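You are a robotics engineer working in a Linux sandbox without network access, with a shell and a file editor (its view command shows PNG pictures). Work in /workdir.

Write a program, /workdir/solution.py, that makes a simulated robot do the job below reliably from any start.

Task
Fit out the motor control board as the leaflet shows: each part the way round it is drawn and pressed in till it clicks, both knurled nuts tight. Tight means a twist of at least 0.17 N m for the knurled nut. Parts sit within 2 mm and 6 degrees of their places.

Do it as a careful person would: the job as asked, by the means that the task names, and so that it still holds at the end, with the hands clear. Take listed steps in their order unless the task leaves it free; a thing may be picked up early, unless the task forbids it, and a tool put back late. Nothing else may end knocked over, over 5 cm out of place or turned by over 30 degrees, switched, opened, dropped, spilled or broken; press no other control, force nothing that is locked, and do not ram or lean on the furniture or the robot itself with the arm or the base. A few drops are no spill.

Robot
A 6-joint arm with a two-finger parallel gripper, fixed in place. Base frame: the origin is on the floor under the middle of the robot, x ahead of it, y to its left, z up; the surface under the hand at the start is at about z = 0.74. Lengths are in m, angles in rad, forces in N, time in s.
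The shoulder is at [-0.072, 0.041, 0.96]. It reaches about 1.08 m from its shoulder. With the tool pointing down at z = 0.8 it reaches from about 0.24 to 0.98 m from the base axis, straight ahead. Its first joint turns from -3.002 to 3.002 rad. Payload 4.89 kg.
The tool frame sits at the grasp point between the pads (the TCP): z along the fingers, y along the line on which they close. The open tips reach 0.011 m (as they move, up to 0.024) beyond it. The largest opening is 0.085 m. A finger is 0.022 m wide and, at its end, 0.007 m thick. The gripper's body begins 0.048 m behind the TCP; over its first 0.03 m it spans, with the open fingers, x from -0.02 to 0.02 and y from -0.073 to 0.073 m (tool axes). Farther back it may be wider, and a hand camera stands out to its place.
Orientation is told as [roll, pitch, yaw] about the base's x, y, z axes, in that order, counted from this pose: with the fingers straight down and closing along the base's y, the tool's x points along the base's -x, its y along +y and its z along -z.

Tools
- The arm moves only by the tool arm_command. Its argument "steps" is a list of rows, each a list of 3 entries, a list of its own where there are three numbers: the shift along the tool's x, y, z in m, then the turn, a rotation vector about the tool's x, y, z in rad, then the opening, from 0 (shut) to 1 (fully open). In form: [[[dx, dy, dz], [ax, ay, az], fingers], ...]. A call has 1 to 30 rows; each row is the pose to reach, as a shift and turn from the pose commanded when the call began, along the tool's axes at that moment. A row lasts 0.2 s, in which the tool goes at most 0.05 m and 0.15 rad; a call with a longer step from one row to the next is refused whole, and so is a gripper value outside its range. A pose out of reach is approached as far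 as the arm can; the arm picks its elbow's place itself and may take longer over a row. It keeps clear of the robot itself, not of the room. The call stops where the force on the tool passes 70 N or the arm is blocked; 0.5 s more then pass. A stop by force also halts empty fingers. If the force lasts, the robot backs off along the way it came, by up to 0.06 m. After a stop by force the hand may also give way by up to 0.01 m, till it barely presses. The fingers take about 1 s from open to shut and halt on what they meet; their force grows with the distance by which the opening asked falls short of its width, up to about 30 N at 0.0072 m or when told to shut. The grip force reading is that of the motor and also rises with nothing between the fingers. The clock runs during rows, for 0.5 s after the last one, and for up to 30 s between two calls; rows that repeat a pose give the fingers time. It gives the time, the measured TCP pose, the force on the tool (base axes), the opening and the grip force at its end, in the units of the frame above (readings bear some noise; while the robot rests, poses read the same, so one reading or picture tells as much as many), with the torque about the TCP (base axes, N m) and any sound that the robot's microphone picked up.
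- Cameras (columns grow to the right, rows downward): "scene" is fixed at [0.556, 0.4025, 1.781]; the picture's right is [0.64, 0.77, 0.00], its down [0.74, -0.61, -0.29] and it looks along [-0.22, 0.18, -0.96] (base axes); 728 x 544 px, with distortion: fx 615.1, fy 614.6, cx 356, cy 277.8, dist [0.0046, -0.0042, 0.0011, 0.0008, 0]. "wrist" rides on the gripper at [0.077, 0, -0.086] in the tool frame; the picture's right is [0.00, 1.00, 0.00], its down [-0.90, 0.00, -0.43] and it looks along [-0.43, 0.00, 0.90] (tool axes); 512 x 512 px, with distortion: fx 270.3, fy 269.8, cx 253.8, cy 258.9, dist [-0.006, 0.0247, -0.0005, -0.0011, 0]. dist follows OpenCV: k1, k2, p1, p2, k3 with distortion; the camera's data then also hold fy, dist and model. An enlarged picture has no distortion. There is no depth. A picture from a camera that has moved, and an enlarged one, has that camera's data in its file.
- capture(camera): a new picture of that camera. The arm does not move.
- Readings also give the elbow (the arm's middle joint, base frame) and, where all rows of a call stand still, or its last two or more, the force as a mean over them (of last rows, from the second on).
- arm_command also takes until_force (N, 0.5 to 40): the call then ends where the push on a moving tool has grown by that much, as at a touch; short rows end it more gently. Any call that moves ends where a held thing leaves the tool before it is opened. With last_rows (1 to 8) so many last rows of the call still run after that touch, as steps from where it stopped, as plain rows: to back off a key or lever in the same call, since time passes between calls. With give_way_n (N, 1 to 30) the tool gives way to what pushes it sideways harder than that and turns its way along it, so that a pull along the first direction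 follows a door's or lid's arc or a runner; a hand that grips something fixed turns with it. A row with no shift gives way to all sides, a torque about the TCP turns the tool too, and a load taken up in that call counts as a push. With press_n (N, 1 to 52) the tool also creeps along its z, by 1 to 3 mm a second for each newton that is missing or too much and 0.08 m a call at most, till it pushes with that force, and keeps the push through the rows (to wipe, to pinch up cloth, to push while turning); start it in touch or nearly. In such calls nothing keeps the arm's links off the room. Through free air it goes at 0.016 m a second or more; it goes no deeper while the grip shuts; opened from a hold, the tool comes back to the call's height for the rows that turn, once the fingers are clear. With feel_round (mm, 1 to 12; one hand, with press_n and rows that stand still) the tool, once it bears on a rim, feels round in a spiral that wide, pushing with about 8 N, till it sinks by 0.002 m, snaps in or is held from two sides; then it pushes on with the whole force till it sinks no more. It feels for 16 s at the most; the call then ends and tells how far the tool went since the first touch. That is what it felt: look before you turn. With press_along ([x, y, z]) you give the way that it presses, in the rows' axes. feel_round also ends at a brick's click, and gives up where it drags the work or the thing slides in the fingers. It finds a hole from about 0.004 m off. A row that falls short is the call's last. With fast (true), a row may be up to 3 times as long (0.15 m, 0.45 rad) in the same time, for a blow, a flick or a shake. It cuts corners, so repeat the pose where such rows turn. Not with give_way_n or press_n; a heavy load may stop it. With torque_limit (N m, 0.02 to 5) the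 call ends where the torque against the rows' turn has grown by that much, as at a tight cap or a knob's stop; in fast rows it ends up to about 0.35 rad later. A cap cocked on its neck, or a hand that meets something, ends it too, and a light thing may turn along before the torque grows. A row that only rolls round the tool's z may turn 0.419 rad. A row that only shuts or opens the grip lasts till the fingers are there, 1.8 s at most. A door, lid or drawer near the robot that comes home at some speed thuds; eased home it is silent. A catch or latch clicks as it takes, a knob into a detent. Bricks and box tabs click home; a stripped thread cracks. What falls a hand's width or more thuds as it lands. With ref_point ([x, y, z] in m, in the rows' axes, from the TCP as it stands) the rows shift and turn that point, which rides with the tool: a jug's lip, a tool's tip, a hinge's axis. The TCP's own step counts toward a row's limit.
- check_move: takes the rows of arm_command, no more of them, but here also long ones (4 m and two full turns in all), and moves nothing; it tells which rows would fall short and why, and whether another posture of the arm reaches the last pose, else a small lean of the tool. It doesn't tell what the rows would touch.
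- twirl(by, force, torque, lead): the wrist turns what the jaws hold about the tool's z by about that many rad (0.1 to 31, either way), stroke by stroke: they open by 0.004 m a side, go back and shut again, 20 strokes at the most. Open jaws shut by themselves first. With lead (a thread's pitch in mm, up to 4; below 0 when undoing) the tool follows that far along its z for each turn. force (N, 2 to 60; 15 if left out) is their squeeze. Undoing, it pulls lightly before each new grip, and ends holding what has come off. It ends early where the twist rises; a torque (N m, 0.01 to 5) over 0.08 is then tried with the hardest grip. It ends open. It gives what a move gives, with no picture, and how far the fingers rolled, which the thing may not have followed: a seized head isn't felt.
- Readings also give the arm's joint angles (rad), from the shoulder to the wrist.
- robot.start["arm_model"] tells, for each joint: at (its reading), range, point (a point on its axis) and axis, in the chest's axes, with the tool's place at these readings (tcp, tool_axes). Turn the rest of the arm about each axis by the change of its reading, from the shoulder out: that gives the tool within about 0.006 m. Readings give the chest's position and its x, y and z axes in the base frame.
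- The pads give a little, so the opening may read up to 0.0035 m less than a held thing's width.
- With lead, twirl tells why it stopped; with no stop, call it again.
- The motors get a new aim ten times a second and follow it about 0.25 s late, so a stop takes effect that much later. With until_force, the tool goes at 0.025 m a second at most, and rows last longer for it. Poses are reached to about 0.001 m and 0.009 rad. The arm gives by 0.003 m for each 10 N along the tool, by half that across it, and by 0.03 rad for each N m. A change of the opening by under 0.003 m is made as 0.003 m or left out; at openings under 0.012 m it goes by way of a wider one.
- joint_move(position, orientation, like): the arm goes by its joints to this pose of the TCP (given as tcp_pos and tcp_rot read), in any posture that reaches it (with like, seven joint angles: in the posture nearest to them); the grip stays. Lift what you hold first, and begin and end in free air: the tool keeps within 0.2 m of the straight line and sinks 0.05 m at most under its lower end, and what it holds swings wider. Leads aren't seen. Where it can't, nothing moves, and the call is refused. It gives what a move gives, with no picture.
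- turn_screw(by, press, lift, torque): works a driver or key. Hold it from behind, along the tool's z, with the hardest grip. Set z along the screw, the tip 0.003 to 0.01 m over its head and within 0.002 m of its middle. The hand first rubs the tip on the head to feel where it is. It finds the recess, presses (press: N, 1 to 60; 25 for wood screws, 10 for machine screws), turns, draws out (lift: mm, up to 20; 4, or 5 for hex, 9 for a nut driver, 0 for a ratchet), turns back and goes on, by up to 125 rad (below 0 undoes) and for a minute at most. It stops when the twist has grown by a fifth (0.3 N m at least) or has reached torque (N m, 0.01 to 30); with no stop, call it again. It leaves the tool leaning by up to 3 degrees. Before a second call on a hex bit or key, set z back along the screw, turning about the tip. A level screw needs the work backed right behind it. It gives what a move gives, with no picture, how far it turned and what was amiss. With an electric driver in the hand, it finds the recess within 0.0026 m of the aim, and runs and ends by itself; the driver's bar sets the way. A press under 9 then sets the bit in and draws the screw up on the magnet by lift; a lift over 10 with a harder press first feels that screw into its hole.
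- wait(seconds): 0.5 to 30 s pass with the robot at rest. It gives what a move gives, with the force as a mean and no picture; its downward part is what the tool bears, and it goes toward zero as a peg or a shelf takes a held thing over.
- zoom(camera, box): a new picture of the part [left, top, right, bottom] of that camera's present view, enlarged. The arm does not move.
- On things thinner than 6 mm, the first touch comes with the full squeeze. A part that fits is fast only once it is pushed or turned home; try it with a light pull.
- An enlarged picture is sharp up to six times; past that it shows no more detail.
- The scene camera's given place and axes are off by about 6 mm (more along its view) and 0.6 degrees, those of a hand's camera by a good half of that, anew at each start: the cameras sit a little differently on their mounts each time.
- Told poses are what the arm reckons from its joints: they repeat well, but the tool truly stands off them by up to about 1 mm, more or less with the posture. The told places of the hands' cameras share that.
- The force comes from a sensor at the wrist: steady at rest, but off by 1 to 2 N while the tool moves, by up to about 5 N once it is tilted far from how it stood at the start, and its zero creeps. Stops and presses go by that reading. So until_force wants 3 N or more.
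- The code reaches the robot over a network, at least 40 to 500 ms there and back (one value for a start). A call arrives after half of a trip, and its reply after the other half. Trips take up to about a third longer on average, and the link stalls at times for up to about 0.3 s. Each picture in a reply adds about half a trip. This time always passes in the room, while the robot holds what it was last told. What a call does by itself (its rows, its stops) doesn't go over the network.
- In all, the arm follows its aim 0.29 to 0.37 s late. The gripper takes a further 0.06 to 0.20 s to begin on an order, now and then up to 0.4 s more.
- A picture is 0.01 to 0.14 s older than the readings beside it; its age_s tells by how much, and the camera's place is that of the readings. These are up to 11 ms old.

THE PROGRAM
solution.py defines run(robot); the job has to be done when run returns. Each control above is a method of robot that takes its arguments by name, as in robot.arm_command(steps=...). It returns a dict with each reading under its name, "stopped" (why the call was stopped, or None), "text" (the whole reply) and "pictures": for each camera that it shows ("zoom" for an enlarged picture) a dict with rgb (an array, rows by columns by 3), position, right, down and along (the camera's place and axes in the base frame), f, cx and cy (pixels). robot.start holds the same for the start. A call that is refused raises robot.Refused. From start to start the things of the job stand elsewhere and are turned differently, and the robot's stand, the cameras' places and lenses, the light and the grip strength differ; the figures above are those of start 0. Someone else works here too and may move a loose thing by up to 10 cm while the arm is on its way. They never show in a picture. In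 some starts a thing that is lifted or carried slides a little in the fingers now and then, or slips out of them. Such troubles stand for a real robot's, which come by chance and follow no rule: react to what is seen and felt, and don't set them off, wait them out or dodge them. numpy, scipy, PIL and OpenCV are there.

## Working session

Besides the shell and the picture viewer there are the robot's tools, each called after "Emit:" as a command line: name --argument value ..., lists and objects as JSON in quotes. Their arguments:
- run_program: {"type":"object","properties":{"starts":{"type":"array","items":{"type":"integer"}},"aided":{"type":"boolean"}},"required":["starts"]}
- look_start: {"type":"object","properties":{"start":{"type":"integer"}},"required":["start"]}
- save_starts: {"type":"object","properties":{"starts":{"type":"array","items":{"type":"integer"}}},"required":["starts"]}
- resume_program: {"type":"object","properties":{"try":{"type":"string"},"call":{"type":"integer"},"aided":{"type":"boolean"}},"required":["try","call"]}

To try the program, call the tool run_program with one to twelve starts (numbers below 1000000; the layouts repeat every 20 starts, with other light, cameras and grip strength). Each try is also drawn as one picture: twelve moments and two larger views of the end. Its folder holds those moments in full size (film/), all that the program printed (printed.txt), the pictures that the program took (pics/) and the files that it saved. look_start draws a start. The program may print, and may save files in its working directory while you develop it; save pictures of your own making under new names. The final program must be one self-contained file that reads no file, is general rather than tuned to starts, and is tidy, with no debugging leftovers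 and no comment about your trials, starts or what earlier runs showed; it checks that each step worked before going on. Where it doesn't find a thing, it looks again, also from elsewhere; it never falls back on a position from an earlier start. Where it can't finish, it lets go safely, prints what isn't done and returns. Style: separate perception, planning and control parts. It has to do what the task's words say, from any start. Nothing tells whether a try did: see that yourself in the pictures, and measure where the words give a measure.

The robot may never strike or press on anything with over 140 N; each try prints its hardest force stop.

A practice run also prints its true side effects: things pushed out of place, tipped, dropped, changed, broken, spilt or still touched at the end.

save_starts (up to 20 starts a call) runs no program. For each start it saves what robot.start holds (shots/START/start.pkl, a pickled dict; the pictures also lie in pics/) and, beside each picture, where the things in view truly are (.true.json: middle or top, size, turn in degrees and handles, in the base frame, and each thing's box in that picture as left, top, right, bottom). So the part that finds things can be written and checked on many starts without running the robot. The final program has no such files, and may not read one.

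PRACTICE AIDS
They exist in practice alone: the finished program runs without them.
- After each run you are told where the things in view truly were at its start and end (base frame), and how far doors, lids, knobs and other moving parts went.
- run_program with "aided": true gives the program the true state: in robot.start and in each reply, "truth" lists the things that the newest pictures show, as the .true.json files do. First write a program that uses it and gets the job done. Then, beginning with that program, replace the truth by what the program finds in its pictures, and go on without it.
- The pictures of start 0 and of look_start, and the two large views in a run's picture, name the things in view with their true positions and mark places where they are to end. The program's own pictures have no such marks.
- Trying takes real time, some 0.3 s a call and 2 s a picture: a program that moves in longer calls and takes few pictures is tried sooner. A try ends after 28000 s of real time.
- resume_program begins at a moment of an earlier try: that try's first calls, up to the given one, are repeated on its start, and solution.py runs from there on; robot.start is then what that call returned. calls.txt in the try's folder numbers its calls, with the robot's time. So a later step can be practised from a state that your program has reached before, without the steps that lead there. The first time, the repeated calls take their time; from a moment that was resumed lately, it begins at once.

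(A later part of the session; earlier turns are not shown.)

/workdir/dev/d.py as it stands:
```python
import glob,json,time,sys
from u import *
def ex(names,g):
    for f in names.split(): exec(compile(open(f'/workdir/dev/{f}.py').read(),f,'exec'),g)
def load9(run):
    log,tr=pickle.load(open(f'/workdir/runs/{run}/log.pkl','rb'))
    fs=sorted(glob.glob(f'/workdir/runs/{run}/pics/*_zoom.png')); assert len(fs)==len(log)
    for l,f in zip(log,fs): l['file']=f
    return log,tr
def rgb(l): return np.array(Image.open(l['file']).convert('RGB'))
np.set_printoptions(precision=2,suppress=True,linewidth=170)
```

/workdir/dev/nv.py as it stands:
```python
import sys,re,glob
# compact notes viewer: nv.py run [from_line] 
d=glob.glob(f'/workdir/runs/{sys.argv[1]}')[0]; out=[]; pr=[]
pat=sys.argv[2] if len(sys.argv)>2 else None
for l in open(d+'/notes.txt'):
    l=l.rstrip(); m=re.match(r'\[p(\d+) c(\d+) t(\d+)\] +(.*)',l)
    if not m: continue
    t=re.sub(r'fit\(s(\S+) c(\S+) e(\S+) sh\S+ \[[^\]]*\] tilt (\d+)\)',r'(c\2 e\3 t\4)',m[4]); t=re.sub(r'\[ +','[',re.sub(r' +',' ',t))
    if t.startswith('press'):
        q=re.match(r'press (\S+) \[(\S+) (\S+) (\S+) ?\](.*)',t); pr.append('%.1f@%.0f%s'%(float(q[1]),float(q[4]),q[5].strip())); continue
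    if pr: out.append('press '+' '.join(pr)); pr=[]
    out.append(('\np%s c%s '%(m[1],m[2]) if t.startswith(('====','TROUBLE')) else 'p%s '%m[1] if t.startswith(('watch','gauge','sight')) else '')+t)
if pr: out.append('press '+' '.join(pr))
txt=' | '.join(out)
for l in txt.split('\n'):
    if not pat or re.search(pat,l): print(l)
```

```bash
cd /workdir/dev; cat p6_grasp.py
```

```text
STAND_OFF, LIFT, HOVER = 55 * MM, 40 * MM, 55 * MM
STEEPEST = 62 * DEG
AS_IT_LIES, TIPPED = 3, 4


@dataclass
class Goal:
    """Where a part may be put: into a fixture, or on the table with a direction of its own pointing down.

    turns_left counts the set-downs that are still needed after this one; it is -1 for the part's place.
    """
    turns_left: int
    fixture: Thing = None
    T: np.ndarray = None
    down: tuple = None


@dataclass
class Move:
    """How to take a part and where to put it. hold is the tool's pose in the part's frame."""
    hold: np.ndarray
    width: float
    opening: float
    back: np.ndarray
    goal: Goal
    cost: float


def lean_of(tools):
    return np.arccos(np.clip(-tools[..., 2, 2], -1, 1))


def crowding(gap):
    """The cost of having so little room."""
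    return 0.25 * np.maximum(4 - gap / MM, 0) + 0.05 * np.maximum(8 - gap / MM, 0) + np.where(gap < 0.5 * MM, np.inf, 0)


def opened(width, spare):
    """An opening that is wider than a part by some spare, and that the jaws go to directly."""
    return max(width + spare, 12.5 * MM)


def holds_on(shape, grip, T):
    """Tool poses in the part's frame that put the pads on a grip from above, their costs, and the grip's width."""
    low, high = np.array(grip.low) * MM, np.array(grip.high) * MM
    middle, size = (low + high) / 2, high - low
    closing, u, v = np.roll(np.eye(3), -grip.axis, 0)
    spin = pose(rot(EZ * grip.spin))
    up, floor = (T @ spin)[2, :3], np.min(shape.corners @ T[2, :3]) + 0.7 * MM
    rise = unit(up - closing * (up @ closing))
    width, face = size @ closing, (size @ u) * (size @ v) / MM ** 2
    share = (np.arange(7) - 3) / 7
    patch = middle + (share[:, None, None] * size * u + share[:, None] * size * v).reshape(-1, 3)
    step = 1 * MM if min(size @ u, size @ v) < 6 * MM else 2 * MM
    deep, aside = (g.ravel() for g in np.meshgrid(np.arange(-8 * MM, 15 * MM, step), np.arange(-14 * MM, 15 * MM, 2 * step)))
    holds, costs = [np.zeros((0, 4, 4))], [np.zeros(0)]
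    for angle, y in itertools.product(np.arange(0, 360, 5) * DEG, (closing, -closing)):
        z = u * np.cos(angle) + v * np.sin(angle)
        x = np.cross(y, z)
        if up @ z > -np.cos(STEEPEST):
            continue
        tips = middle + np.outer(deep, z) + np.outer(aside, x)
        under = floor - (tips @ up - 11 * MM * abs(x @ up))
        tips += np.outer(under * (under > 0) * (under < step), rise)
        inside = np.minimum((tips @ z)[:, None] - patch @ z, 11 * MM - np.abs((tips @ x)[:, None] - patch @ x))
        covered = np.clip(inside / (1.5 * MM), 0, 1).mean(1)
        good = covered * face > min(grip.least, 0.3 * face)
        holds.append(np.tile(pose(np.c_[x, y, z]), (good.sum(), 1, 1)))
        holds[-1][:, :3, 3] = tips[good] - finger_tip(width) * z
        costs.append((grip.cost + 20 / (8 + covered * face) + 0.6 * (1 - covered) + 0.02 * np.abs(aside) / MM)[good])
    holds, costs = np.concatenate(holds), np.concatenate(costs)
    if len(holds):
        bounds = shape.boxes[:, :, grip.axis]
        proud = (bounds[:, 0] < low[grip.axis] - 0.4 * MM) | (bounds[:, 1] > high[grip.axis] + 0.4 * MM)
        fingers = finger_boxes(width + 8 * MM, width)[[0, 1, 3, 4]].at(holds)
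        free = palm_boxes(width)[:1].at(holds).clearance(Boxes.of(shape.boxes), 1 * MM) > 0
        free &= fingers.clearance(Boxes.of(shape.boxes[proud]), 2 * MM) > (1.4 if grip.least > 3 else 0.7) * MM
        holds, costs = holds[free], costs[free]
    return spin @ holds, costs, width


@cache
def skin(shape):
    """Points spread evenly over a shape's faces."""
    spacing = max(0.9 * MM, shape.radius / 45)
    points = []
    for a, b, c, d in shape.quads:
        s, t = (np.linspace(0, 1, 2 + int(np.linalg.norm(side) / spacing)) for side in (b - a, d - a))
        near, far = a + np.outer(s, b - a), d + np.outer(s, c - d)
        points.append((near + t[:, None, None] * (far - near)).reshape(-1, 3))
    points = np.concatenate(points)
    return points[np.unique(np.round(points / spacing), axis=0, return_index=True)[1]]


def pinches(kind, T):
    """Batches of (holds, costs, width) that squeeze a part level from any side; those across its core hold best."""
    shape = kind.shape
    points, core = apply(T, skin(shape)), apply(T, kind.core)
    offsets, heights = (g.ravel() for g in np.meshgrid(np.linspace(-0.8, 0.8, 11) * shape.radius, np.array([0.8, 2.5, 5, 9]) * MM))
    for yaw in np.arange(0, 180, 6) * DEG:
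        across, y = rot(EZ * yaw).T[:2]
        along, wide = (points - core) @ across, points @ y
        batches = {}
        for lean in np.arange(-55, 56, 11) * DEG:
            z = across * np.sin(lean) - EZ * np.cos(lean)
            x = np.cross(y, z)
            tips = core + np.outer(offsets, across) + x * 11 * MM * np.sign(x[2]) * min(abs(lean) / 0.4, 1)
            tips[:, 2] = points[:, 2].min() + heights + 11 * MM * abs(x[2])
            inside = np.minimum((tips @ z)[:, None] - points @ z, 11 * MM - np.abs((tips @ x)[:, None] - points @ x))
            for tip, depth in zip(tips, inside):
                between = np.flatnonzero(depth > -0.5 * MM)
                if depth.max() < 1.5 * MM:
                    continue
                low, high = wide[between].min(), wide[between].max()
                a, b = (points[between[np.abs(wide[between] - face) < 0.4 * MM]].mean(0) for face in (low, high))
                skew = np.linalg.norm(np.cross(b - a, y)) / (high - low + 1e-6)
                if skew < 1 and 3 * MM < high - low < 70 * MM:
                    width = np.ceil((high - low) / MM) * MM
                    p = tip + y * ((low + high) / 2 - tip @ y) - finger_tip(width) * z
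                    off_core = abs(np.average(along[between], weights=depth[between] + 0.5 * MM)) / width
                    cost = 2 * skew + (6 * MM / depth.max()) ** 2 + 20 * off_core
                    batches.setdefault(width, []).extend((pose(np.c_[s * x, s * y, z], p), cost) for s in (-1, 1))
        for width, rows in batches.items():
            holds = inv(T) @ np.array([tool for tool, _ in rows])
            free = hand_boxes(width + 10 * MM, width + 4 * MM).at(holds).clearance(Boxes.of(shape.boxes), 1 * MM) > -0.1 * MM
            if free.any():
                yield holds[free], np.array([cost for _, cost in rows])[free] + 3, width


def rest_pose(shape, down, spot, yaw):
    R = rot(EZ * yaw) @ turn_onto(unit(down), -EZ)
    middle = R @ shape.middle
    return pose(R, spot - [middle[0], middle[1], (shape.corners @ R.T)[:, 2].min()])


def awkwardness(tools):
    """The cost of leaning the hand."""
    lean = lean_of(tools)
    return 0.7 * lean ** 2 + 3 * np.maximum(lean - 50 * DEG, 0) + np.where(lean > STEEPEST + 0.01, np.inf, 0)


class MovePlanner:
    """Finds the next move that brings one part nearer to its place on the board."""

    def __init__(self, world, thing, place, shunned=()):
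        self.kind, self.spots, self.start, self.shunned = thing.kind, world.spots, thing.T, shunned
        self.space = Space(world, [thing])
        self.prospects = {}
        kind = self.kind
        self.rests = [Goal(left, down=down) for down, left in kind.rests]
        seats = [Goal(-1, world.board, world.board.T @ place @ twin) for twin in kind.twins]
        for holder in world.holders(kind):
            if distance_between(holder.T, thing.T) > 4 * MM:
                seats += [Goal(0, holder, holder.T @ twin) for twin in HALF_TURN]
        others = sum((other.boxes() for other in world.loose if other is not thing), Boxes.of([]))
        self.goals = self.rests + [goal for goal in seats if Boxes.of(kind.shape.boxes).at(goal.T[None]).clearance(others, 2 * MM) > MM]

    def plan(self):
        """The best move by one of the part's own grips, or None. Holds like the shunned ones are avoided."""
        return self._best(self.start, self.goals, self._grips(self.start), True)

    def relocate(self):
        """A move by any hold that takes the part to a free spot, as it lies or tipped so that it falls over."""
        down = -self.start[2, :3]
        sides = [unit(np.cross(down, axis)) for axis in np.eye(3)[np.argsort(np.abs(down))[:2]]]
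        goals = [Goal(AS_IT_LIES, down=down)] + [Goal(TIPPED, down=rot(s * side * 50 * DEG) @ down) for side in sides for s in (-1, 1)]
        return self._best(self.start, goals, [*self._grips(self.start), *pinches(self.kind, self.start)], True)

    def _grips(self, T):
        return [holds_on(self.kind.shape, grip, T) for grip in self.kind.grips]

    def put_away(self, hold, width):
        """A goal on the table at which the part can be let go as it is held now, or None."""
        hand, down = hand_boxes(opened(width, 8 * MM), width), hold[:3, 2]
        for goal in sorted(self.rests, key=lambda goal: self._end_costs(goal, hold[None], hand)[0]):
            if np.isfinite(self._end_costs(goal, hold[None], hand)[0]):
                for _, T in self._free_poses(goal, hold, width):
                    return Goal(goal.turns_left, T=T)
        for drop in np.array([0, 4, 10, 20]) * MM:
            for _, T in self._free_poses(Goal(TIPPED, down=down), hold, width, drop):
                return Goal(TIPPED, T=T)
        return None

    def _end_costs(self, goal, holds, hand):
        if goal.fixture:
            tools = goal.T @ holds
            lean, camera_low = lean_of(tools), np.maximum(-tools[:, 2, 0], 0)
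            steepness = unit((holds @ MOUNT)[:, :3, 3] - self.kind.shape.middle)[:, 2]
            costs = 1.5 * lean + (2 if goal.turns_left < 0 else 6) * camera_low + 15 * np.maximum(steepness - np.cos(32 * DEG), 0)
            costs = np.where((lean <= self.kind.lean) & (steepness < np.cos(20 * DEG)), costs, np.inf)
        else:
            tools = rest_pose(self.kind.shape, goal.down, np.zeros(3), 0) @ holds
            costs = awkwardness(tools) + crowding(hand.at(tools).lowest())
        return costs + 6 * (1 + goal.turns_left)

    def _options(self, T, goals, grips):
        """Batches of (costs, holds, width, opening, goal), with the costs that are known without looking round."""
        for holds, costs, width in grips:
            hand = hand_boxes(opened(width, 5 * MM), width)
            keep = hand.at(T @ holds).lowest() > self.space.floor + 0.5 * MM
            holds, costs = holds[keep], costs[keep]
            costs = costs + awkwardness(T @ holds) + 1.5 * np.abs((T @ holds)[:, 2, 1])
            for other in self.shunned:
                costs += 1.5 * (np.sum((T @ holds)[:, :3, :3] * other[:3, :3], (1, 2)) > 2.9)
            for goal in goals:
                total = costs + self._end_costs(goal, holds, hand)
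                order = np.argsort(total)[:np.isfinite(total).sum()]
                for part in np.array_split(order, len(order) // 120 + 1) if len(order) else ():
                    for spare, tight in ((10 * MM, 0), (6 * MM, 0.5), (3.5 * MM, 1.2)):
                        yield total[part] + tight, holds[part], width, opened(width, spare), goal

    def _best(self, T, goals, grips, look_ahead):
        best = None
        for costs, holds, width, opening, goal in sorted(self._options(T, goals, grips), key=lambda row: row[0][0]):
            limit = np.inf if best is None else best.cost - (0.15 if look_ahead else 2)
            if costs[0] > limit:
                break
            checks = [(T, hand_boxes(opening, width), True)]
            if goal.fixture:
                release = hand_boxes(opened(width, 5 * MM), width)
                checks += [(shifted(goal.T, up * EZ), release, up == 0) for up in (0, 10 * MM, 25 * MM, HOVER)]
            for where, boxes, counts in checks:
                alive = costs < limit
                if alive.any():
                    extra = crowding(self.space.room(where @ holds[alive], boxes, 8 * MM))
                    costs[alive] += extra + 3 * self._hidden(where, holds[alive]) if counts else np.where(np.isinf(extra), np.inf, 0)
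            for i in np.argsort(costs)[:3]:
                back = self._way_in(T @ holds[i], width, opening) if costs[i] < limit else None
                end = back is not None and (self._settle(goal, holds[i], width) if look_ahead else goal)
                if end:
                    best = Move(holds[i], width, opening, back, end, costs[i])
                    break
        return best

    def _hidden(self, T, holds):
        """Whether something stands between the part at T and the hand camera."""
        return self.space.boxes.cut(apply(T, self.kind.shape.middle), (T @ holds @ MOUNT)[:, :3, 3])

    def _way_in(self, tool, width, opening):
        """The direction from which the hand can come to a pose; None if it cannot, or cannot lift from there."""
        outward = unit((tool[:3, 3] - SHOULDER_POINT) * [1, 1, 0])
        ways = [EZ, unit(EZ - tool[:3, 2]), -tool[:3, 2], unit(EZ - 0.6 * outward)]
        steps = np.array([3, 7, 13, 22, LIFT / MM, STAND_OFF / MM]) * MM
        hand = hand_boxes(opening)
        room = [np.min(self.space.room([shifted(tool, way * s) for s in steps], hand) - 0.1 * steps) for way in ways]
        way = int(np.argmax(np.minimum(room, 2 * MM) - 0.2 * MM * np.arange(len(ways))))
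        lifted = self.space.room([shifted(tool, EZ * s) for s in steps[:-1]], hand_boxes(width))
        return ways[way] if room[way] >= 0 and lifted.min() >= 0 else None

    def _settle(self, goal, hold, width):
        """The goal with a pose from which the part's next move takes it further, or None."""
        if goal.turns_left < 0:
            return goal
        poses = [(None, goal.T)] if goal.fixture else itertools.islice(self._free_poses(goal, hold, width), 8)
        for key, T in poses:
            key = id(goal), key
            if key not in self.prospects:
                nearer = [other for other in self.goals if other.turns_left < goal.turns_left]
                self.prospects[key] = goal.turns_left == TIPPED or self._best(T, nearer, self._grips(T), False)
            if self.prospects[key]:
                return Goal(goal.turns_left, goal.fixture, T)
        return None

    def _free_poses(self, goal, hold, width, drop=0.0):
        """Numbered poses at free spots in which the part can be let go."""
        shape, hand = self.kind.shape, hand_boxes(opened(width, 8 * MM), width)
        for n, spot in enumerate(self.spots):
            rests = np.array([rest_pose(shape, goal.down, spot + drop * EZ, yaw * DEG) for yaw in range(0, 360, 30)])
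            tools = rests @ hold
            free = self.space.room(tools, hand) > 0.5 * MM
            free &= self.space.room([shifted(tool, LIFT * EZ) for tool in tools], hand, 25 * MM) > 20 * MM
            free &= Boxes.of(shape.boxes).at(rests).clearance(self.space.boxes, 40 * MM) > 30 * MM
            outward = unit((spot - SHOULDER_POINT) * [1, 1, 0])
            for k in sorted(np.flatnonzero(free), key=lambda k: -abs(tools[k, :3, 1] @ outward))[:4]:
                yield (n, k), rests[k]
```

```bash
cd /workdir/dev; cat p5_space.py
```

```text
# ======================================================================================
# Planning: the arm's reach, what is in its way, and how to take and turn a part.
# ======================================================================================

SHOULDER_POINT = np.array([0.06, 0.0, 0.96])
UPPER_ARM, FOREARM, SIDE_OFFSET, WRIST_OFFSET, HAND_LENGTH = 0.425, 0.392, 0.134, 0.1, 0.242
JOINT_LOW = np.array([-2.9, -1.6, -0.2, -1.1, 0.3, -3.0])
JOINT_HIGH = np.array([2.9, 1.9, 2.8, 4.7, 2.85, 3.0])
FULL_GAP = 0.0852
MOUNT = pose(rot(EY * -0.4453) @ rot(EZ * np.pi / 2), (0.077, 0, -0.087))


def arm_posture(tools):
    """For each tool pose: the joint angles, boxes round wrist and forearm, and how far the arm is from its limits."""
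    x, y, z = tools[:, :3, :3].transpose(2, 0, 1)
    wrist = tools[:, :3, 3] - HAND_LENGTH * z
    w = wrist - SHOULDER_POINT
    radius = np.maximum(np.hypot(w[:, 0], w[:, 1]), 0.15)
    pan = np.arctan2(w[:, 1], w[:, 0]) - np.arcsin(SIDE_OFFSET / radius)
    out = np.c_[np.cos(pan), np.sin(pan), 0 * pan]
    side = np.cross(EZ, out)
    pitch = np.arctan2(-np.sum(z * out, 1), -z[:, 2])
    link = out * np.cos(pitch)[:, None] - EZ * np.sin(pitch)[:, None]
    u = np.sqrt(radius ** 2 - SIDE_OFFSET ** 2) - WRIST_OFFSET * np.cos(pitch)
    v = w[:, 2] + WRIST_OFFSET * np.sin(pitch)
    bend = np.arccos(np.clip((u * u + v * v - UPPER_ARM ** 2 - FOREARM ** 2) / (2 * UPPER_ARM * FOREARM), -1, 1))
    lift = np.arctan2(u, v) - np.arctan2(FOREARM * np.sin(bend), UPPER_ARM + FOREARM * np.cos(bend))
    joints = np.c_[pan, lift, bend, lift + bend - pitch, np.arccos(np.clip(np.sum(z * side, 1), -1, 1)),
                   np.arctan2(np.sum(link * y, 1), -np.sum(link * x, 1))]

    fore = out * np.sin(lift + bend)[:, None] + EZ * np.cos(lift + bend)[:, None]
    knuckle = wrist - WRIST_OFFSET * link
    boxes = Boxes(np.stack([wrist - 0.05 * link, knuckle - 0.09 * side, knuckle - 0.127 * side - 0.2 * fore], 1),
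                  np.stack([np.stack([a, b, np.cross(a, b)], -1) for a, b in ((link, z), (side, link), (fore, side))], 1),
                  np.array([[0.115, 0.052, 0.052], [0.105, 0.052, 0.052], [0.2, 0.055, 0.055]]))
    camera = tools[:, None, :3, 3] + 0.08 * x[:, None] - 0.102 * z[:, None]
    limits = [boxes.distance(camera)[:, 1:].min(1) - 0.02, radius - 0.25, u - 0.2, UPPER_ARM + FOREARM - 4 * MM - np.hypot(u, v),
              0.1 * np.minimum(joints - JOINT_LOW, JOINT_HIGH - joints).min(1)]
    return joints, boxes, np.min(limits, 0)


class Boxes:
    """Oriented boxes: centres (..., n, 3), axes (..., n, 3, 3) and half sizes (n, 3)."""

    def __init__(self, centre, axes, half):
        self.centre, self.axes, self.half = centre, axes, half

    @staticmethod
    def of(bounds, grow=0.0):
        bounds = np.asarray(bounds, float).reshape(-1, 2, 3)
        return Boxes(bounds.mean(1), np.tile(np.eye(3), (len(bounds), 1, 1)), np.ptp(bounds, axis=1) / 2 + grow)

    def __add__(self, other):
        return Boxes(np.concatenate([self.centre, other.centre], -2), np.concatenate([self.axes, other.axes], -3),
                     np.concatenate([self.half, other.half]))

    def __getitem__(self, which):
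        return Boxes(self.centre[..., which, :], self.axes[..., which, :, :], self.half[which])

    def at(self, T):
        R = T[..., None, :3, :3]
        return Boxes((R @ self.centre[..., None])[..., 0] + T[..., None, :3, 3], R @ self.axes, self.half)

    def extent(self):
        return (np.abs(self.axes) @ self.half[..., None])[..., 0]

    def lowest(self):
        return (self.centre - self.extent())[..., 2].min(-1)

    def distance(self, point):
        local = ((point - self.centre)[..., None, :] @ self.axes)[..., 0, :]
        return np.linalg.norm(np.maximum(np.abs(local) - self.half, 0), axis=-1)

    def cut(self, start, ends):
        """Whether the line from start to each of the ends passes through a box."""
        origin = ((start - self.centre)[:, None] @ self.axes)[:, 0]
        step = np.einsum("ki,nij->knj", ends - start, self.axes) + 1e-12
        a, b = (-self.half - origin) / step, (self.half - origin) / step
        return np.any(np.minimum(a, b).max(-1).clip(0) < np.maximum(a, b).min(-1).clip(None, 1), -1)

    def clearance(self, fixed, most):
        """For each of k placings of these boxes the gap to the fixed boxes, up to the most of interest."""
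        gap = np.full(len(self.centre), float(most))
        reach = self.extent() + most
        low, high = (self.centre - reach).min((0, 1)), (self.centre + reach).max((0, 1))
        extent = fixed.extent()
        near = np.all((fixed.centre + extent > low) & (fixed.centre - extent < high), 1)
        fixed, extent = fixed[near], extent[near]
        close = True
        for axis in range(3):
            apart = np.abs(self.centre[..., axis, None] - fixed.centre[:, axis])
            close = close & (apart < reach[..., axis, None] + extent[:, axis])
        k, i, j = np.nonzero(close)
        A = self.axes[k, i].transpose(0, 2, 1)
        R, t = A @ fixed.axes[j], A @ (fixed.centre[j] - self.centre[k, i])[..., None]
        S, a, b = np.abs(R), self.half[i][:, :, None], fixed.half[j][:, None, :]
        p, q = [1, 2, 0], [2, 0, 1]
        crossed = (np.abs(t[:, q] * R[:, p] - t[:, p] * R[:, q]) - a[:, p] * S[:, q] - a[:, q] * S[:, p]
                   - b[..., p] * S[..., q] - b[..., q] * S[..., p] - 1e-6) / np.sqrt(np.maximum(1 - R * R, 1e-6))
        faces = np.maximum(np.abs(t[..., 0]) - a[..., 0] - (S * b).sum(2), np.abs((t * R).sum(1)) - b[:, 0] - (S * a).sum(1))
        np.minimum.at(gap, k, np.maximum(faces.max(1), np.where(S < 0.9999, crossed, -1).max((1, 2))))
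        return gap


def finger_boxes(gap, narrowest=None):
    """The pads and their backs over a stroke from gap to narrowest, in the tool's frame."""
    inner = gap if narrowest is None else narrowest
    g, tip = gap / MM / 2, finger_tip(np.clip(0.0114, inner, gap)) / MM
    boxes = Boxes.of([])
    for s in (-1, 1):
        boxes += Boxes.of(np.array([[-11, s * inner / MM / 2, tip - 39], [11, s * (g + 8), tip],
                                    [-7.5, s * g, tip - 40], [7.5, s * (g + 14), tip - 6]]) * MM)
        boxes += Boxes(np.array([[0, s * (g + 16.2), tip - 28]]) * MM, rot(EX * s * 0.378)[None],
                       np.array([[7.5, 6, 21]]) * MM)
    return boxes


def palm_boxes(gap):
    """The links, the gripper's body and the camera, with some room to spare."""
    g, tip = gap / MM / 2, finger_tip(gap) / MM
    wide = max(g + 32, 63)
    return Boxes.of(np.array([
        [-15, -g - 32, tip - 61], [15, g + 32, tip - 37], [-22, -wide, -102], [22, wide, tip - 58],
        [-41, -45, -190], [41, 45, -94], [-46, -46, -295], [46, 46, -150], [-41, -45, -100], [41, 45, -80],
        [-59, -21, -125], [-30, 21, -80], [30, -17, -124], [101, 17, -80]]) * MM)


def hand_boxes(gap, narrowest=None):
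    return finger_boxes(gap, narrowest) + palm_boxes(gap)


def leaflet_boxes():
    """The tent with the stand behind it, and the wall beyond."""
    slope = rot(EX * -np.arctan2(138, 265))
    face = Boxes.of(np.array([[-210, 0, -120], [210, 150, 300]]) * MM).at(pose(slope))
    return face + Boxes.of(np.array([[-210, 138, 0], [210, 290, 265], [-1500, 400, 0], [1500, 500, 1000]]) * MM)


class Space:
    """What the arm has to keep clear of."""

    def __init__(self, world, without=(), headroom=0.0):
        self.floor = world.table + headroom
        self.boxes = sum((thing.boxes() for thing in world.things() if thing not in without), world.clutter)

    def room(self, tools, hand, most=10 * MM, strain=3):
        """The gap round hand and arm at each tool pose; negative where they collide or cannot reach.

        Being near the arm's limits counts as a gap of strain times the distance from them.
        """
        tools = np.reshape(tools, (-1, 4, 4))
        _, arm, slack = arm_posture(tools)
        gap = np.minimum(strain * (slack + 2 * MM) - 6 * MM, most)
        reached = np.flatnonzero(gap > -0.01)
        for part in np.array_split(reached, len(reached) // 100 + 1) if len(reached) else ():
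            boxes = hand.at(tools[part]) + Boxes(arm.centre[part], arm.axes[part], arm.half)
            gap[part] = np.min([gap[part], boxes.lowest() - self.floor, boxes.clearance(self.boxes, most)], 0)
        return gap


def swing_and_spin(T):
    """A tool's orientation as a lean (rotation vector) after a spin about the vertical."""
    swing = turn_onto(-EZ, T[:3, 2])
    return rotvec(swing), yaw_of(swing.T @ T[:3, :3] @ DOWN)


def line(A, B, step=0.04, turn=0.12):
    """Poses on the straight way from A to B, without A."""
    spin = rotvec(B[:3, :3] @ A[:3, :3].T)
    n = int(np.ceil(max(distance_between(A, B) / step, np.linalg.norm(spin) / turn, 0.5)))
    return [pose(rot(spin * s) @ A[:3, :3], A[:3, 3] + s * (B - A)[:3, 3]) for s in np.arange(1, n + 1) / n]


def leg(A, B):
    """Poses from A to B that spin the hand the way round that its last joint allows."""
    (lean_a, spin_a), (lean_b, spin_b) = swing_and_spin(A), swing_and_spin(B)
    joints = arm_posture(np.array([A, B]))[0]
    wanted = np.diff(joints[:, 0] - joints[:, 5])[0]
    spin = wanted + (spin_b - spin_a - wanted + np.pi) % (2 * np.pi) - np.pi
    turn = abs(spin) + np.linalg.norm(lean_b - lean_a)
    n = 3 * int(np.ceil(max(distance_between(A, B) / 0.045, turn / 0.14, 0.5)))
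    return [pose(rot(lean_a + s * (lean_b - lean_a)) @ rot(EZ * (spin_a + s * spin)) @ DOWN,
                 A[:3, 3] + s * (B - A)[:3, 3]) for s in np.arange(1, n + 1) / n]


def detours(A, B, floor):
    """Lists of poses to pass on the way from A to B, the simplest first."""
    def raised(T, height, inward=0.0, upright=False):
        p = T[:3, 3] - inward * unit((T[:3, 3] - SHOULDER_POINT) * [1, 1, 0])
        R = rot(EZ * swing_and_spin(T)[1]) @ DOWN if upright else T[:3, :3]
        return pose(R, [p[0], p[1], max(p[2], floor + height)])

    yield []
    for inward, height in itertools.product((0, 0.06, 0.15), (0.08, 0.12, 0.17, 0.25)):
        a, b = raised(A, height, inward), raised(B, height, inward)
        yield from ([a], [b], [a, b], [raised(A, 0.1), a, b, raised(B, 0.1)])
    for inward, height in itertools.product((0.1, 0.2, 0.3), (0.14, 0.25)):
        a, b = raised(A, height, inward, True), raised(B, height, inward, True)
        middle = raised(shifted(A, (B - A)[:3, 3] / 2), height, inward, True)
        yield from ([middle], [a, b], [raised(A, 0.1), a, b, raised(B, 0.1)],
                    [raised(A, height, inward), a, middle, b, raised(B, height, inward)])
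    random = np.random.default_rng(0)
    for _ in range(150):
        a, b = (shifted(raised(T, 0.12, 0.08), random.uniform(-1, 1, 3) * [0.12, 0.12, 0.05]) for T in (A, B))
        yield [raised(A, random.uniform(0.05, 0.1)), a, raised(a, 0.15, 0.1, True),
               raised(b, 0.15, 0.1, True), b, raised(B, random.uniform(0.05, 0.1))]


def plan_way(space, A, B, hand, margin=12 * MM):
    """A list of poses, one for each row, that leads from A to B without touching anything.

    Near the two ends it need not keep more room than they have.
    """
    def room(poses):
        return space.room(poses, hand, margin, 30)

    ends = room([A, B]) - 1 * MM
    for vias in detours(A, B, space.floor):
        stops = [A] + vias + [B]
        if np.any(room(stops) < min(ends.min(), 0)):
            continue
        legs = [leg(a, b) for a, b in zip(stops, stops[1:]) if not np.allclose(a, b)] or [[B] * 3]
        poses = np.concatenate(legs)
        away = [np.linalg.norm((poses - T)[:, :3, 3] * [1, 1, 0.15], axis=1)
                + 0.1 * np.linalg.norm((poses - T)[:, :3, :3], axis=(1, 2)) for T in (A, B)]
        needed = np.minimum(ends[0] + 0.1 * away[0], ends[1] + 0.1 * away[1]).clip(None, margin - 1 * MM)
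        jumps = np.abs(np.diff(arm_posture(poses)[0], axis=0)) > 0.5
        if not jumps.any() and all(np.all(room(poses[k::4]) >= needed[k::4]) for k in range(min(4, len(poses)))):
            return [T for poses in legs for T in poses[2::3] + poses[-1:]]
    return None


def plan_look(space, mount, tool, point, distance, taken, leans, frame, hand):
    """A tool pose from which the hand camera sees a point, from another side than the views taken.

    leans are the wanted angles of the sight from the vertical; frame is how far the point may lie from the
    middle of the part of the picture that the fingers leave free.
    """
    sights = np.array([rot(EZ * a) @ rot(EY * lean * DEG) @ -EZ
                       for lean in {*leans, 5, 20, 47} for a in np.arange(0, 360, 90 if lean < 10 else 20) * DEG])
    turns = np.array([rot(EZ * a) @ rot(EY * -pitch * DEG) @ DOWN
                      for a in swing_and_spin(tool)[1] + np.arange(0, 360, 20) * DEG for pitch in (-35, -18, 0, 15, 30, 45)])
    lean = np.arccos(-sights[:, 2])
    cost = 2 * np.abs(lean[:, None] - np.array(leans) * DEG).min(1)
    for eye in taken:
        cost += 3 * np.maximum(55 * DEG - np.arccos(np.clip(sights @ unit(point - eye), -1, 1)), 0)
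    cost += 3 * space.boxes.cut(point + 4 * MM * EZ, point - distance * sights)
    seen = np.einsum("si,tij->stj", sights, turns @ mount[:3, :3])
    x, y = seen[..., 0] / seen[..., 2], seen[..., 1] / seen[..., 2]
    y = y + 0.3
    s, t = np.nonzero((seen[..., 2] > 0) & (np.abs(x) < np.where(y < 0.3, frame, 0.1)) & (np.abs(y) < np.minimum(frame, 0.36)))
    turned = np.arccos(np.clip((np.sum(turns * tool[:3, :3], (1, 2)) - 1) / 2, -1, 1))
    cost = cost[s] + 0.25 * turned[t] + 0.3 * np.hypot(x, y)[s, t]
    for farther in (1, 1.2, 1.5):
        tools = np.tile(np.eye(4), (len(s), 1, 1))
        tools[:, :3, :3] = turns[t]
        tools[:, :3, 3] = point - farther * distance * sights[s] - turns[t] @ mount[:3, 3]
        order = np.argsort(cost + np.linalg.norm(tools[:, :3, 3] - tool[:3, 3], axis=1))
        for part in np.array_split(order, len(order) // 60 + 1):
            free = space.room(tools[part], hand, 20 * MM) > 18 * MM
            if free.any():
                return tools[part[free.argmax()]]
    return None


@cache
def hand_shape(gap):
    """The fingers and the front of the gripper, as what they hide from the hand camera."""
    boxes, solids = finger_boxes(gap)[[1, 2, 4, 5]] + palm_boxes(gap)[[1, 4]], []
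    g, tip = gap / MM / 2, finger_tip(gap) / MM
    boxes += Boxes.of([np.array([[-14, s * (g - 4), tip - 63], [14, s * (g + 32), tip - 37]]) * MM for s in (-1, 1)])
    for centre, axes, half in zip(boxes.centre / MM, boxes.axes, boxes.half / MM):
        faces = block(0, 0, *(2 * half[:2]), -half[2], half[2], BLACK).faces
        solids.append(Solid([(q @ axes.T + centre, m, bevel) for q, m, bevel in faces]))
    return Shape(solids)
```

```bash
cd /workdir/dev; python3 nv.py 021_start35 | sed -f short.sed | cut -c1-330 | grep -n "" | tail -n +1 | awk 'NR<=0 || /====|TROUBLE/' | head -70; grep -c "out of reach" ../runs/021_start35/texts.txt; grep "out of reach" ../runs/021_start35/texts.txt | head -3 | cut -c1-900
```

```text
2:p85 c179 ==== 0 motor driver lean -48 50 left 0 False 12.00 22.00 9.47 | gripped 11.90 12.00 [-0.2 -2.6 -0.5] | down True -0.39 [0. 0.7 0.1] | 
3:p89 c197 ==== 0 motor driver lean 0 -0 left -1 True 12.00 22.00 0.45 | gripped 11.90 12.00 [0.2 -0.7 0.6] | press 5.3@1 5.3@3 4.7@6 4.6@7 4.6@10 4.5@13 4.4@15 2.4@15 2.1@15 -1.1@10snap | p95 gauge (c2.09 e0.90 t0) [0.4 -0.1 -0.2] | 
4:p95 c231 ==== 1 motor driver lean -35 47 left 1 False 20.30 30.30 14.69 | gripped 20.50 20.30 [-0.2 -0.1 0.6] | down True -0.07 [0. 0. 1.1] | 
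5:p99 c248 ==== 1 motor driver lean -48 50 left 0 False 12.00 22.00 9.46 | gripped 11.90 12.00 [1.1 1.3 0.2] | down True -0.15 [-0.3 0.5 0.7] | 
6:p103 c265 ==== 1 motor driver lean -0 0 left -1 True 12.00 22.00 0.45 | gripped 11.90 12.00 [0. -0.2 0.2] | press 5.5@0 5.5@2 4.8@5 4.6@7 4.5@9 3.1@11 2.6@13 2.6@14 -0.9@12snap | p109 gauge (c2.15 e0.93 t1) [-0.7 -0. 0.2] | 
7:p109 c297 ==== 2 motor driver lean -35 47 left 1 False 20.30 30.30 14.72 | gripped 20.50 20.30 [0.1 -2. -0. ] | down True -0.60 [0.6 0. 0.4] | 
8:p113 c315 ==== 2 motor driver lean -48 50 left 0 False 12.00 22.00 9.46 | gripped 11.90 12.00 [1.5 1.3 0.7] | down True 0.30 [0.3 0.1 0.6] | 
9:p117 c332 ==== 2 motor driver lean -0 0 left -1 True 12.00 22.00 0.45 | gripped 11.90 12.00 [-0.2 0. 0.6] | press 5.8@1 5.8@3 5.2@5 4.8@7 4.4@9 4.4@12 3.1@13 2.8@15 2.7@15 -1.0@12snap | p123 gauge (c2.12 e0.93 t0) [-0.4 0. 0.3] | 
10:p123 c366 ==== 3 motor driver lean -35 47 left 1 False 20.30 30.30 14.73 | gripped 20.50 20.30 [-0. 1.2 0.9] | down True 0.12 [0.4 -0. 0.1] | 
11:p127 c383 ==== 3 motor driver lean -48 50 left 0 False 12.00 22.00 9.46 | gripped 11.90 12.00 [1.5 1.8 0.5] | down True 0.02 [0.4 0.7 0.4] | 
12:p131 c400 ==== 3 motor driver lean -0 0 left -1 True 12.00 22.00 0.52 | gripped 11.90 12.00 [-0.4 -0.6 0.2] | press 5.9@0 5.9@2 5.2@5 5.0@6 4.7@8 3.7@9 3.3@11 3.0@13 2.8@14 -0.6@10snap | p137 gauge (c2.12 e0.92 t0) [-0.5 0.1 0. ] | 
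13:p137 c432 ==== 4 terminal block lean 45 -45 left 0 False 21.00 31.00 8.26 | gripped 20.90 21.00 [1. -1.1 0.2] | down True -0.02 [0.4 -0.2 1.1] | 
14:p141 c449 ==== 4 terminal block lean -0 0 left -1 True 21.00 31.00 0.59 | gripped 20.90 21.00 [-0.4 -0.5 -0.2] | press 1.3@0 1.2@2 1.1@7 1.1@9 1.0@11 1.0@14 -0.0@14snap | p147 gauge (c1.35 e0.97 t0) [0. 0.4 0.8] | 
15:p147 c479 ==== 5 terminal block lean -40 50 left 0 False 21.00 31.00 8.92 | gripped 20.90 21.00 [0.2 -2.3 -0.5] | down True -0.40 [0.5 -0.3 0.6] | 
16:p151 c497 ==== 5 terminal block lean -0 0 left -1 True 13.00 23.00 0.60 | gripped 13.00 13.00 [-0.3 -0.7 0.3] | press 0.9@1 0.8@3 0.7@7 0.7@10 0.7@11 0.6@14 -0.2@14snap | p157 gauge (c1.13 e0.99 t1) [-0.1 0. 0.7] | 
17:p157 c528 ==== 6 terminal block lean -30 60 left 0 False 21.00 31.00 9.04 | gripped 20.90 21.00 [0.5 0.9 0.5] | down True 0.29 [0.1 -0.3 0.6] | 
18:p161 c545 ==== 6 terminal block lean 0 0 left -1 True 13.00 23.00 0.59 | gripped 13.30 13.00 [-0.2 -0.5 0.1] | press 0.9@1 0.8@3 0.7@7 0.6@9 0.6@10 0.5@13 0.5@15 -0.4@18snap | p167 gauge (c1.14 e0.96 t1) [0.6 0.1 1.2] | 
19:p167 c577 ==== 7 terminal block lean 0 -0 left 1 False 21.00 31.00 12.76 | gripped 20.90 21.00 [-0.7 -0.4 0.6] | down True -0.45 [-0.1 -0.4 0.5] | 
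20:p171 c594 ==== 7 terminal block lean 50 -40 left 0 False 21.00 31.00 8.20 | gripped 21.20 21.00 [0.9 1.3 0.3] | down True 0.15 [-0.1 0.7 -0.4] | 
21:p175 c612 ==== 7 terminal block lean -0 0 left -1 True 13.00 23.00 0.60 | gripped 13.30 13.00 [0.3 -0.5 0.4] | press 0.9@0 0.8@2 0.7@4 0.6@8 0.6@10 0.5@12 0.4@14 -0.2@16snap | p181 gauge (c1.12 e0.98 t1) [0.1 0.1 0.3] | 
22:p181 c643 ==== 8 radio card lean -0 0 left -1 True 5.20 15.20 0.29 | gripped 5.00 5.20 [0.1 -0.7 0.4] | press 5.1@0 5.1@3 5.1@5 3.8@7 3.5@8 1.3@8snap | p187 gauge (c1.09 e0.94 t0) [0.4 -0.3 1.2] | 
23:p187 c672 ==== 9 processor card lean 6 6 left 1 False 44.65 54.65 13.80 | gripped 43.90 44.65 [0.1 -0.3 0.1] | down True 0.30 [-0.4 -0.5 0.9] | 
24:p191 c689 ==== 9 processor card lean 59 -45 left 0 False 12.00 22.00 10.05 | gripped 11.90 12.00 [1.6 1.6 0.4] | down True 0.39 [-0.1 0. 1.3] | 
25:p195 c707 ==== 9 processor card lean 0 0 left -1 True 12.00 22.00 0.45 | gripped 11.90 12.00 [-0.2 -0.3 -0.3] | press 5.5@-0 5.5@2 5.3@4 5.0@6 4.7@8 3.9@10 3.4@11 2.9@13 2.8@15 -0.3@12snap | p201 gauge (c1.67 e0.76 t1) [0.4 -0.3 -0. ] | 
26:p201 c739 ==== 10 yellow fuse lean 44 -25 left -1 True 18.90 28.90 5.49 | gripped 18.70 18.90 [-0.3 -2.4 -0.2] | press 5.5@0 5.4@2 5.1@6 5.0@6 4.6@9 3.6@10 3.2@12 2.7@13 2.2@16 -0.8@11snap | p207 gauge (c2.85 e1.00 t1) [-0.2 0.7 0.5] | 
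27:p207 c775 ==== 11 blue fuse lean -3 -3 left 1 False 18.90 28.90 14.66 | gripped 18.70 18.90 [-0.4 -0.9 0.2] | down True -0.08 [-0. 0.3 -0.2] | 
28:p211 c792 ==== 11 blue fuse lean 52 -35 left -1 True 18.90 28.90 5.79 | graze True [0.2 0.9 -1. ] | gripped 18.70 18.90 [-0.9 -3. 1. ] | press 6.2@-0 6.2@2 6.2@6 6.2@8 6.2@10 6.2@13 6.2@15 6.2@17 6.3@19 | press 6.1@1 6.1@3 5.6@5 5.5@6 5.3@7 5.1@9 4.0@10 3.6@12 3.0@14 -0.1@12snap | p219 gauge (c1.40 e1.00 t1) [-0.1 -0.1 -0.1] | 
29:p219 c849 ==== 12 red fuse lean 47 -40 left -1 True 18.90 28.90 5.86 | 
30:p220 c855 TROUBLE the fingers met something | inspect [1056.3 332. 742.2] 3 red fuse (c1.32 e0.71 t87) | 
31:p223 c862 ==== 12 red fuse lean 47 -40 left -1 True 18.90 28.90 7.47 | 
32:p224 c869 TROUBLE the fingers met something | inspect [1056.3 331.7 742.2] 3 red fuse (c1.38 e0.71 t86) | 
33:p227 c876 ==== 12 red fuse lean 51 -35 left -1 True 18.90 28.90 8.69 | 
34:p228 c883 TROUBLE the fingers met something | inspect [1056.5 331.7 742.1] 3 red fuse (c1.35 e0.72 t86) | 
35:p231 c890 ==== 12 red fuse lean 51 -35 left -1 True 18.90 28.90 10.22 | 
36:p232 c897 TROUBLE the fingers met something | inspect [1056.4 331.9 742.1] 3 red fuse (c1.36 e0.72 t87) | 
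37:p235 c904 ==== 12 red fuse lean 47 -40 left -1 True 18.90 28.90 11.86 | 
38:p236 c912 TROUBLE the fingers met something | inspect [1056.5 331.7 742.2] 3 red fuse (c1.49 e0.73 t87) | 
39:p239 c919 ==== 12 red fuse lean 47 -40 left -1 True 18.90 28.90 13.55 | 
40:p240 c926 TROUBLE the fingers met something | inspect [1056.3 331.7 742.1] 3 red fuse (c1.42 e0.72 t87) | 
41:p243 c933 ==== 12 red fuse lean 47 -40 left -1 True 18.90 28.90 14.96 | 
42:p244 c941 TROUBLE the fingers met something | inspect [1056.6 332. 742.1] 3 red fuse (c1.51 e0.73 t87) | 
43:p247 c948 ==== 12 red fuse lean 47 -40 left -1 True 18.90 28.90 16.55 | 
44:p248 c955 TROUBLE the fingers met something | inspect [1056.4 331.8 742.1] 3 red fuse (c1.52 e0.74 t87) | 
45:p251 c962 ==== 12 red fuse lean -37 -37 left 1 False 18.90 28.90 16.59 | 
46:p252 c969 TROUBLE the fingers met something | inspect [1056. 331.5 742.2] 3 red fuse (c1.47 e0.73 t87) | 
47:p255 c976 ==== 12 red fuse lean 47 -40 left -1 True 18.90 28.90 18.03 | 
48:p256 c984 TROUBLE the fingers met something | inspect [1056.6 331.6 742.2] 3 red fuse (c1.58 e0.74 t87) | 
49:p259 c991 ==== 12 red fuse lean -37 -37 left 1 False 18.90 28.90 18.15 | 
50:p260 c997 TROUBLE the fingers met something | inspect [1056.2 331.8 742.2] 3 red fuse (c1.48 e0.73 t87) | 
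51:p263 c1004 ==== 12 red fuse lean 47 -40 left -1 True 18.90 28.90 19.54 | 
52:p264 c1012 TROUBLE the fingers met something | inspect [1056.5 331.8 742.2] 3 red fuse (c1.53 e0.74 t87) | 
53:p267 c1019 ==== 12 red fuse lean -37 -37 left 1 False 18.90 28.90 19.56 | 
54:p268 c1025 TROUBLE the fingers met something | inspect [1056.3 331.7 742.3] 3 red fuse (c1.55 e0.74 t87) | 
55:p271 c1032 ==== 12 red fuse lean 47 -40 left -1 True 18.90 28.90 20.93 | 
56:p272 c1039 TROUBLE the fingers met something | inspect [1056.6 331.8 741.9] 3 red fuse (c1.59 e0.74 t87) | 
57:p275 c1046 ==== 12 red fuse lean -37 -37 left 1 False 18.90 28.90 21.08 | 
58:p276 c1053 TROUBLE the fingers met something | inspect [1056.3 331.6 742.1] 3 red fuse (c1.60 e0.74 t87) | 
59:p279 c1060 ==== 12 red fuse lean 47 -40 left -1 True 18.90 28.90 22.44 | 
60:p280 c1068 TROUBLE the fingers met something | inspect [1056.4 331.8 742.2] 3 red fuse (c1.55 e0.74 t87) | 
61:p283 c1075 ==== 12 red fuse lean -37 -37 left 1 False 18.90 28.90 22.56 | 
62:p284 c1081 TROUBLE the fingers met something | inspect [1056.2 331.8 742.2] 3 red fuse (c1.54 e0.75 t87) | 
63:p287 c1088 ==== 12 red fuse lean 47 -40 left -1 True 18.90 28.90 23.96 | 
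64:p288 c1095 TROUBLE the fingers met something | inspect [1056.4 331.7 742.2] 3 red fuse (c1.67 e0.75 t87) | 
65:p291 c1102 ==== 12 red fuse lean -37 -37 left 1 False 18.90 28.90 24.17 | 
66:p292 c1109 TROUBLE the fingers met something | inspect [1056.2 331.6 742.1] 3 red fuse (c1.64 e0.75 t87) | 
67:p295 c1116 ==== 12 red fuse lean 47 -40 left -1 True 18.90 28.90 25.47 | 
68:p296 c1124 TROUBLE the fingers met something | 
69:p296 c1125 ==== 13 relay lean -42 55 left 0 False 26.00 36.00 7.76 | 
70:p296 c1126 TROUBLE the arm fell short | 
71:p296 c1127 ==== 13 relay lean 42 -55 left 0 False 26.00 36.00 8.33 | gripped 25.90 26.00 [-0.1 0.1 -0.3] | down True 0.20 [-0.3 0.5 1.2] | 
0
```

```bash
cd /workdir/dev; cat nv.py short.sed e.py; cat p4_map.py | sed -n 1,200p | grep -n "class World" -A60
```

```text
import sys,re,glob
# compact notes viewer: nv.py run [from_line] 
d=glob.glob(f'/workdir/runs/{sys.argv[1]}')[0]; out=[]; pr=[]
pat=sys.argv[2] if len(sys.argv)>2 else None
for l in open(d+'/notes.txt'):
    l=l.rstrip(); m=re.match(r'\[p(\d+) c(\d+) t(\d+)\] +(.*)',l)
    if not m: continue
    t=re.sub(r'fit\(s(\S+) c(\S+) e(\S+) sh\S+ \[[^\]]*\] tilt (\d+)\)',r'(c\2 e\3 t\4)',m[4]); t=re.sub(r'\[ +','[',re.sub(r' +',' ',t))
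    if t.startswith('press'):
        q=re.match(r'press (\S+) \[(\S+) (\S+) (\S+) ?\](.*)',t); pr.append('%.1f@%.0f%s'%(float(q[1]),float(q[4]),q[5].strip())); continue
    if pr: out.append('press '+' '.join(pr)); pr=[]
    out.append(('\np%s c%s '%(m[1],m[2]) if t.startswith(('====','TROUBLE')) else 'p%s '%m[1] if t.startswith(('watch','gauge','sight')) else '')+t)
if pr: out.append('press '+' '.join(pr))
txt=' | '.join(out)
for l in txt.split('\n'):
    if not pat or re.search(pat,l): print(l)
s/| p[0-9]* sight[^|]*//g; s/| steady[^|]*//g; s/| p[0-9]* watch[^|]*//g; s/| fixture[^|]*//g
import os,sys; os.chdir('/workdir/dev'); sys.path.insert(0,'/workdir/dev')
from d import *
ex(open('/workdir/dev/base.txt').read()+' dbg t_dev',globals())
np.set_printoptions(precision=2,suppress=True,linewidth=170)
class Run:
    def __init__(s,name):
        s.dir=glob.glob(f'/workdir/runs/{name}*')[0] if not os.path.exists(f'/workdir/runs/{name}') else f'/workdir/runs/{name}'; s.st=pickle.load(open(s.dir+'/state.pkl','rb')); s.files=sorted(glob.glob(s.dir+'/pics/*_zoom.png'),key=lambda f:int(os.path.basename(f).split('_')[0])); s.n=len(s.st['shots']); s.files=s.files[len(s.files)-s.n:]
        s.mount,s.gains=s.st['mount'],s.st['gains']
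    def shot(s,i): d=s.st['shots'][i]; return Shot(np.array(Image.open(s.files[i]).convert('RGB')),d['tool'],d['lens'],d['gap'])
    def world(s,i=None): w=World(); load_world(w,s.st['world'] if i is None else s.st['shots'][i]['world']); return w
    def view(s,i,known=None): return Eyes.view(s,s.shot(i),s.world(i).known() if known is None else known)
    def point(s,i): return s.st['shots'][i]['point']
18:class World:
19-    """What has been seen so far.
20-
21-    seated maps the number of a place on the board to the part's pose there; spots are free points on the table.
22-    """
23-
24-    def __init__(self):
25-        self.table = TABLE_HEIGHT
26-        self.fixtures, self.loose, self.seated = {}, [], {}
27-        self.clutter, self.spots = Boxes.of([]), []
28-
29-    @property
30-    def board(self):
31-        return self.fixtures[BOARD]
32-
33-    def things(self):
34-        mounted = [Thing(PLACES[n][0], self.board.T @ T) for n, T in self.seated.items()]
35-        return list(self.fixtures.values()) + mounted + self.loose
36-
37-    def holders(self, kind):
38-        return [Thing(holder, self.fixtures[mat].T @ T) for holder, mat, T in HOLDERS.get(kind, ()) if mat in self.fixtures]
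39-
40-    def known(self, *without):
41-        return [(thing.kind.shape, thing.T) for thing in self.things() if thing not in without]
42-
43-    def add(self, kind, T):
44-        """Adds a loose part; one that all but touches the table or a mat is taken to lie on it."""
45-        low = apply(T, kind.shape.corners)[:, 2].min() - self.table
46-        rise = min((-low, MAT_TOP * MM - low), key=abs)
47-        T = shifted(T, EZ * rise * (abs(rise) < 1.5 * MM))
48-        self.loose.append(Thing(kind, levelled(T) if kind is NUT else T))
49-        return self.loose[-1]
50-
51-    def missing(self):
52-        """The kinds of which a part has yet to be found."""
53-        seen = [thing.kind for thing in self.things()]
54-        return [kind for kind in PART_KINDS if seen.count(kind) < sum(k is kind for k, _ in PLACES)]
55-
56-
57-class TableMap:
58-    """A grid on the table, and what some views from above show in each of its cells."""
59-    PITCH = 4 * MM
60-
61-    def __init__(self, views, centre, reach, table):
62-        self.views, self.table = views, table
63-        steps = np.arange(-reach, reach, self.PITCH)
64-        self.points = np.stack([*np.meshgrid(centre[0] + steps, centre[1] + steps), np.full((len(steps),) * 2, table + 0.01)], -1)
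65-        self.pixels = [view.project(self.points).astype(np.float32) for view in views]
66-        self.weights = [(view.shows(self.points, 2) * unit(view.eye - self.points)[..., 2] ** 12).astype(np.float32)
67-                        for view in views]
68-        self.seen = np.sum(self.weights, 0) > 0
69-        self.expect([])
70-
71-    def expect(self, known):
72-        self.views = [view.amid(known) for view in self.views]
73-
74-    def gather(self, image_of, blur=1.5 * MM, over_leaflet=True):
75-        """The mean over the views of an image made from each."""
76-        total, weights = 0, 1e-9
77-        for view, uv, weight in zip(self.views, self.pixels, self.weights):
78-            sigma = blur * view.f / (view.eye[2] - self.table)
```

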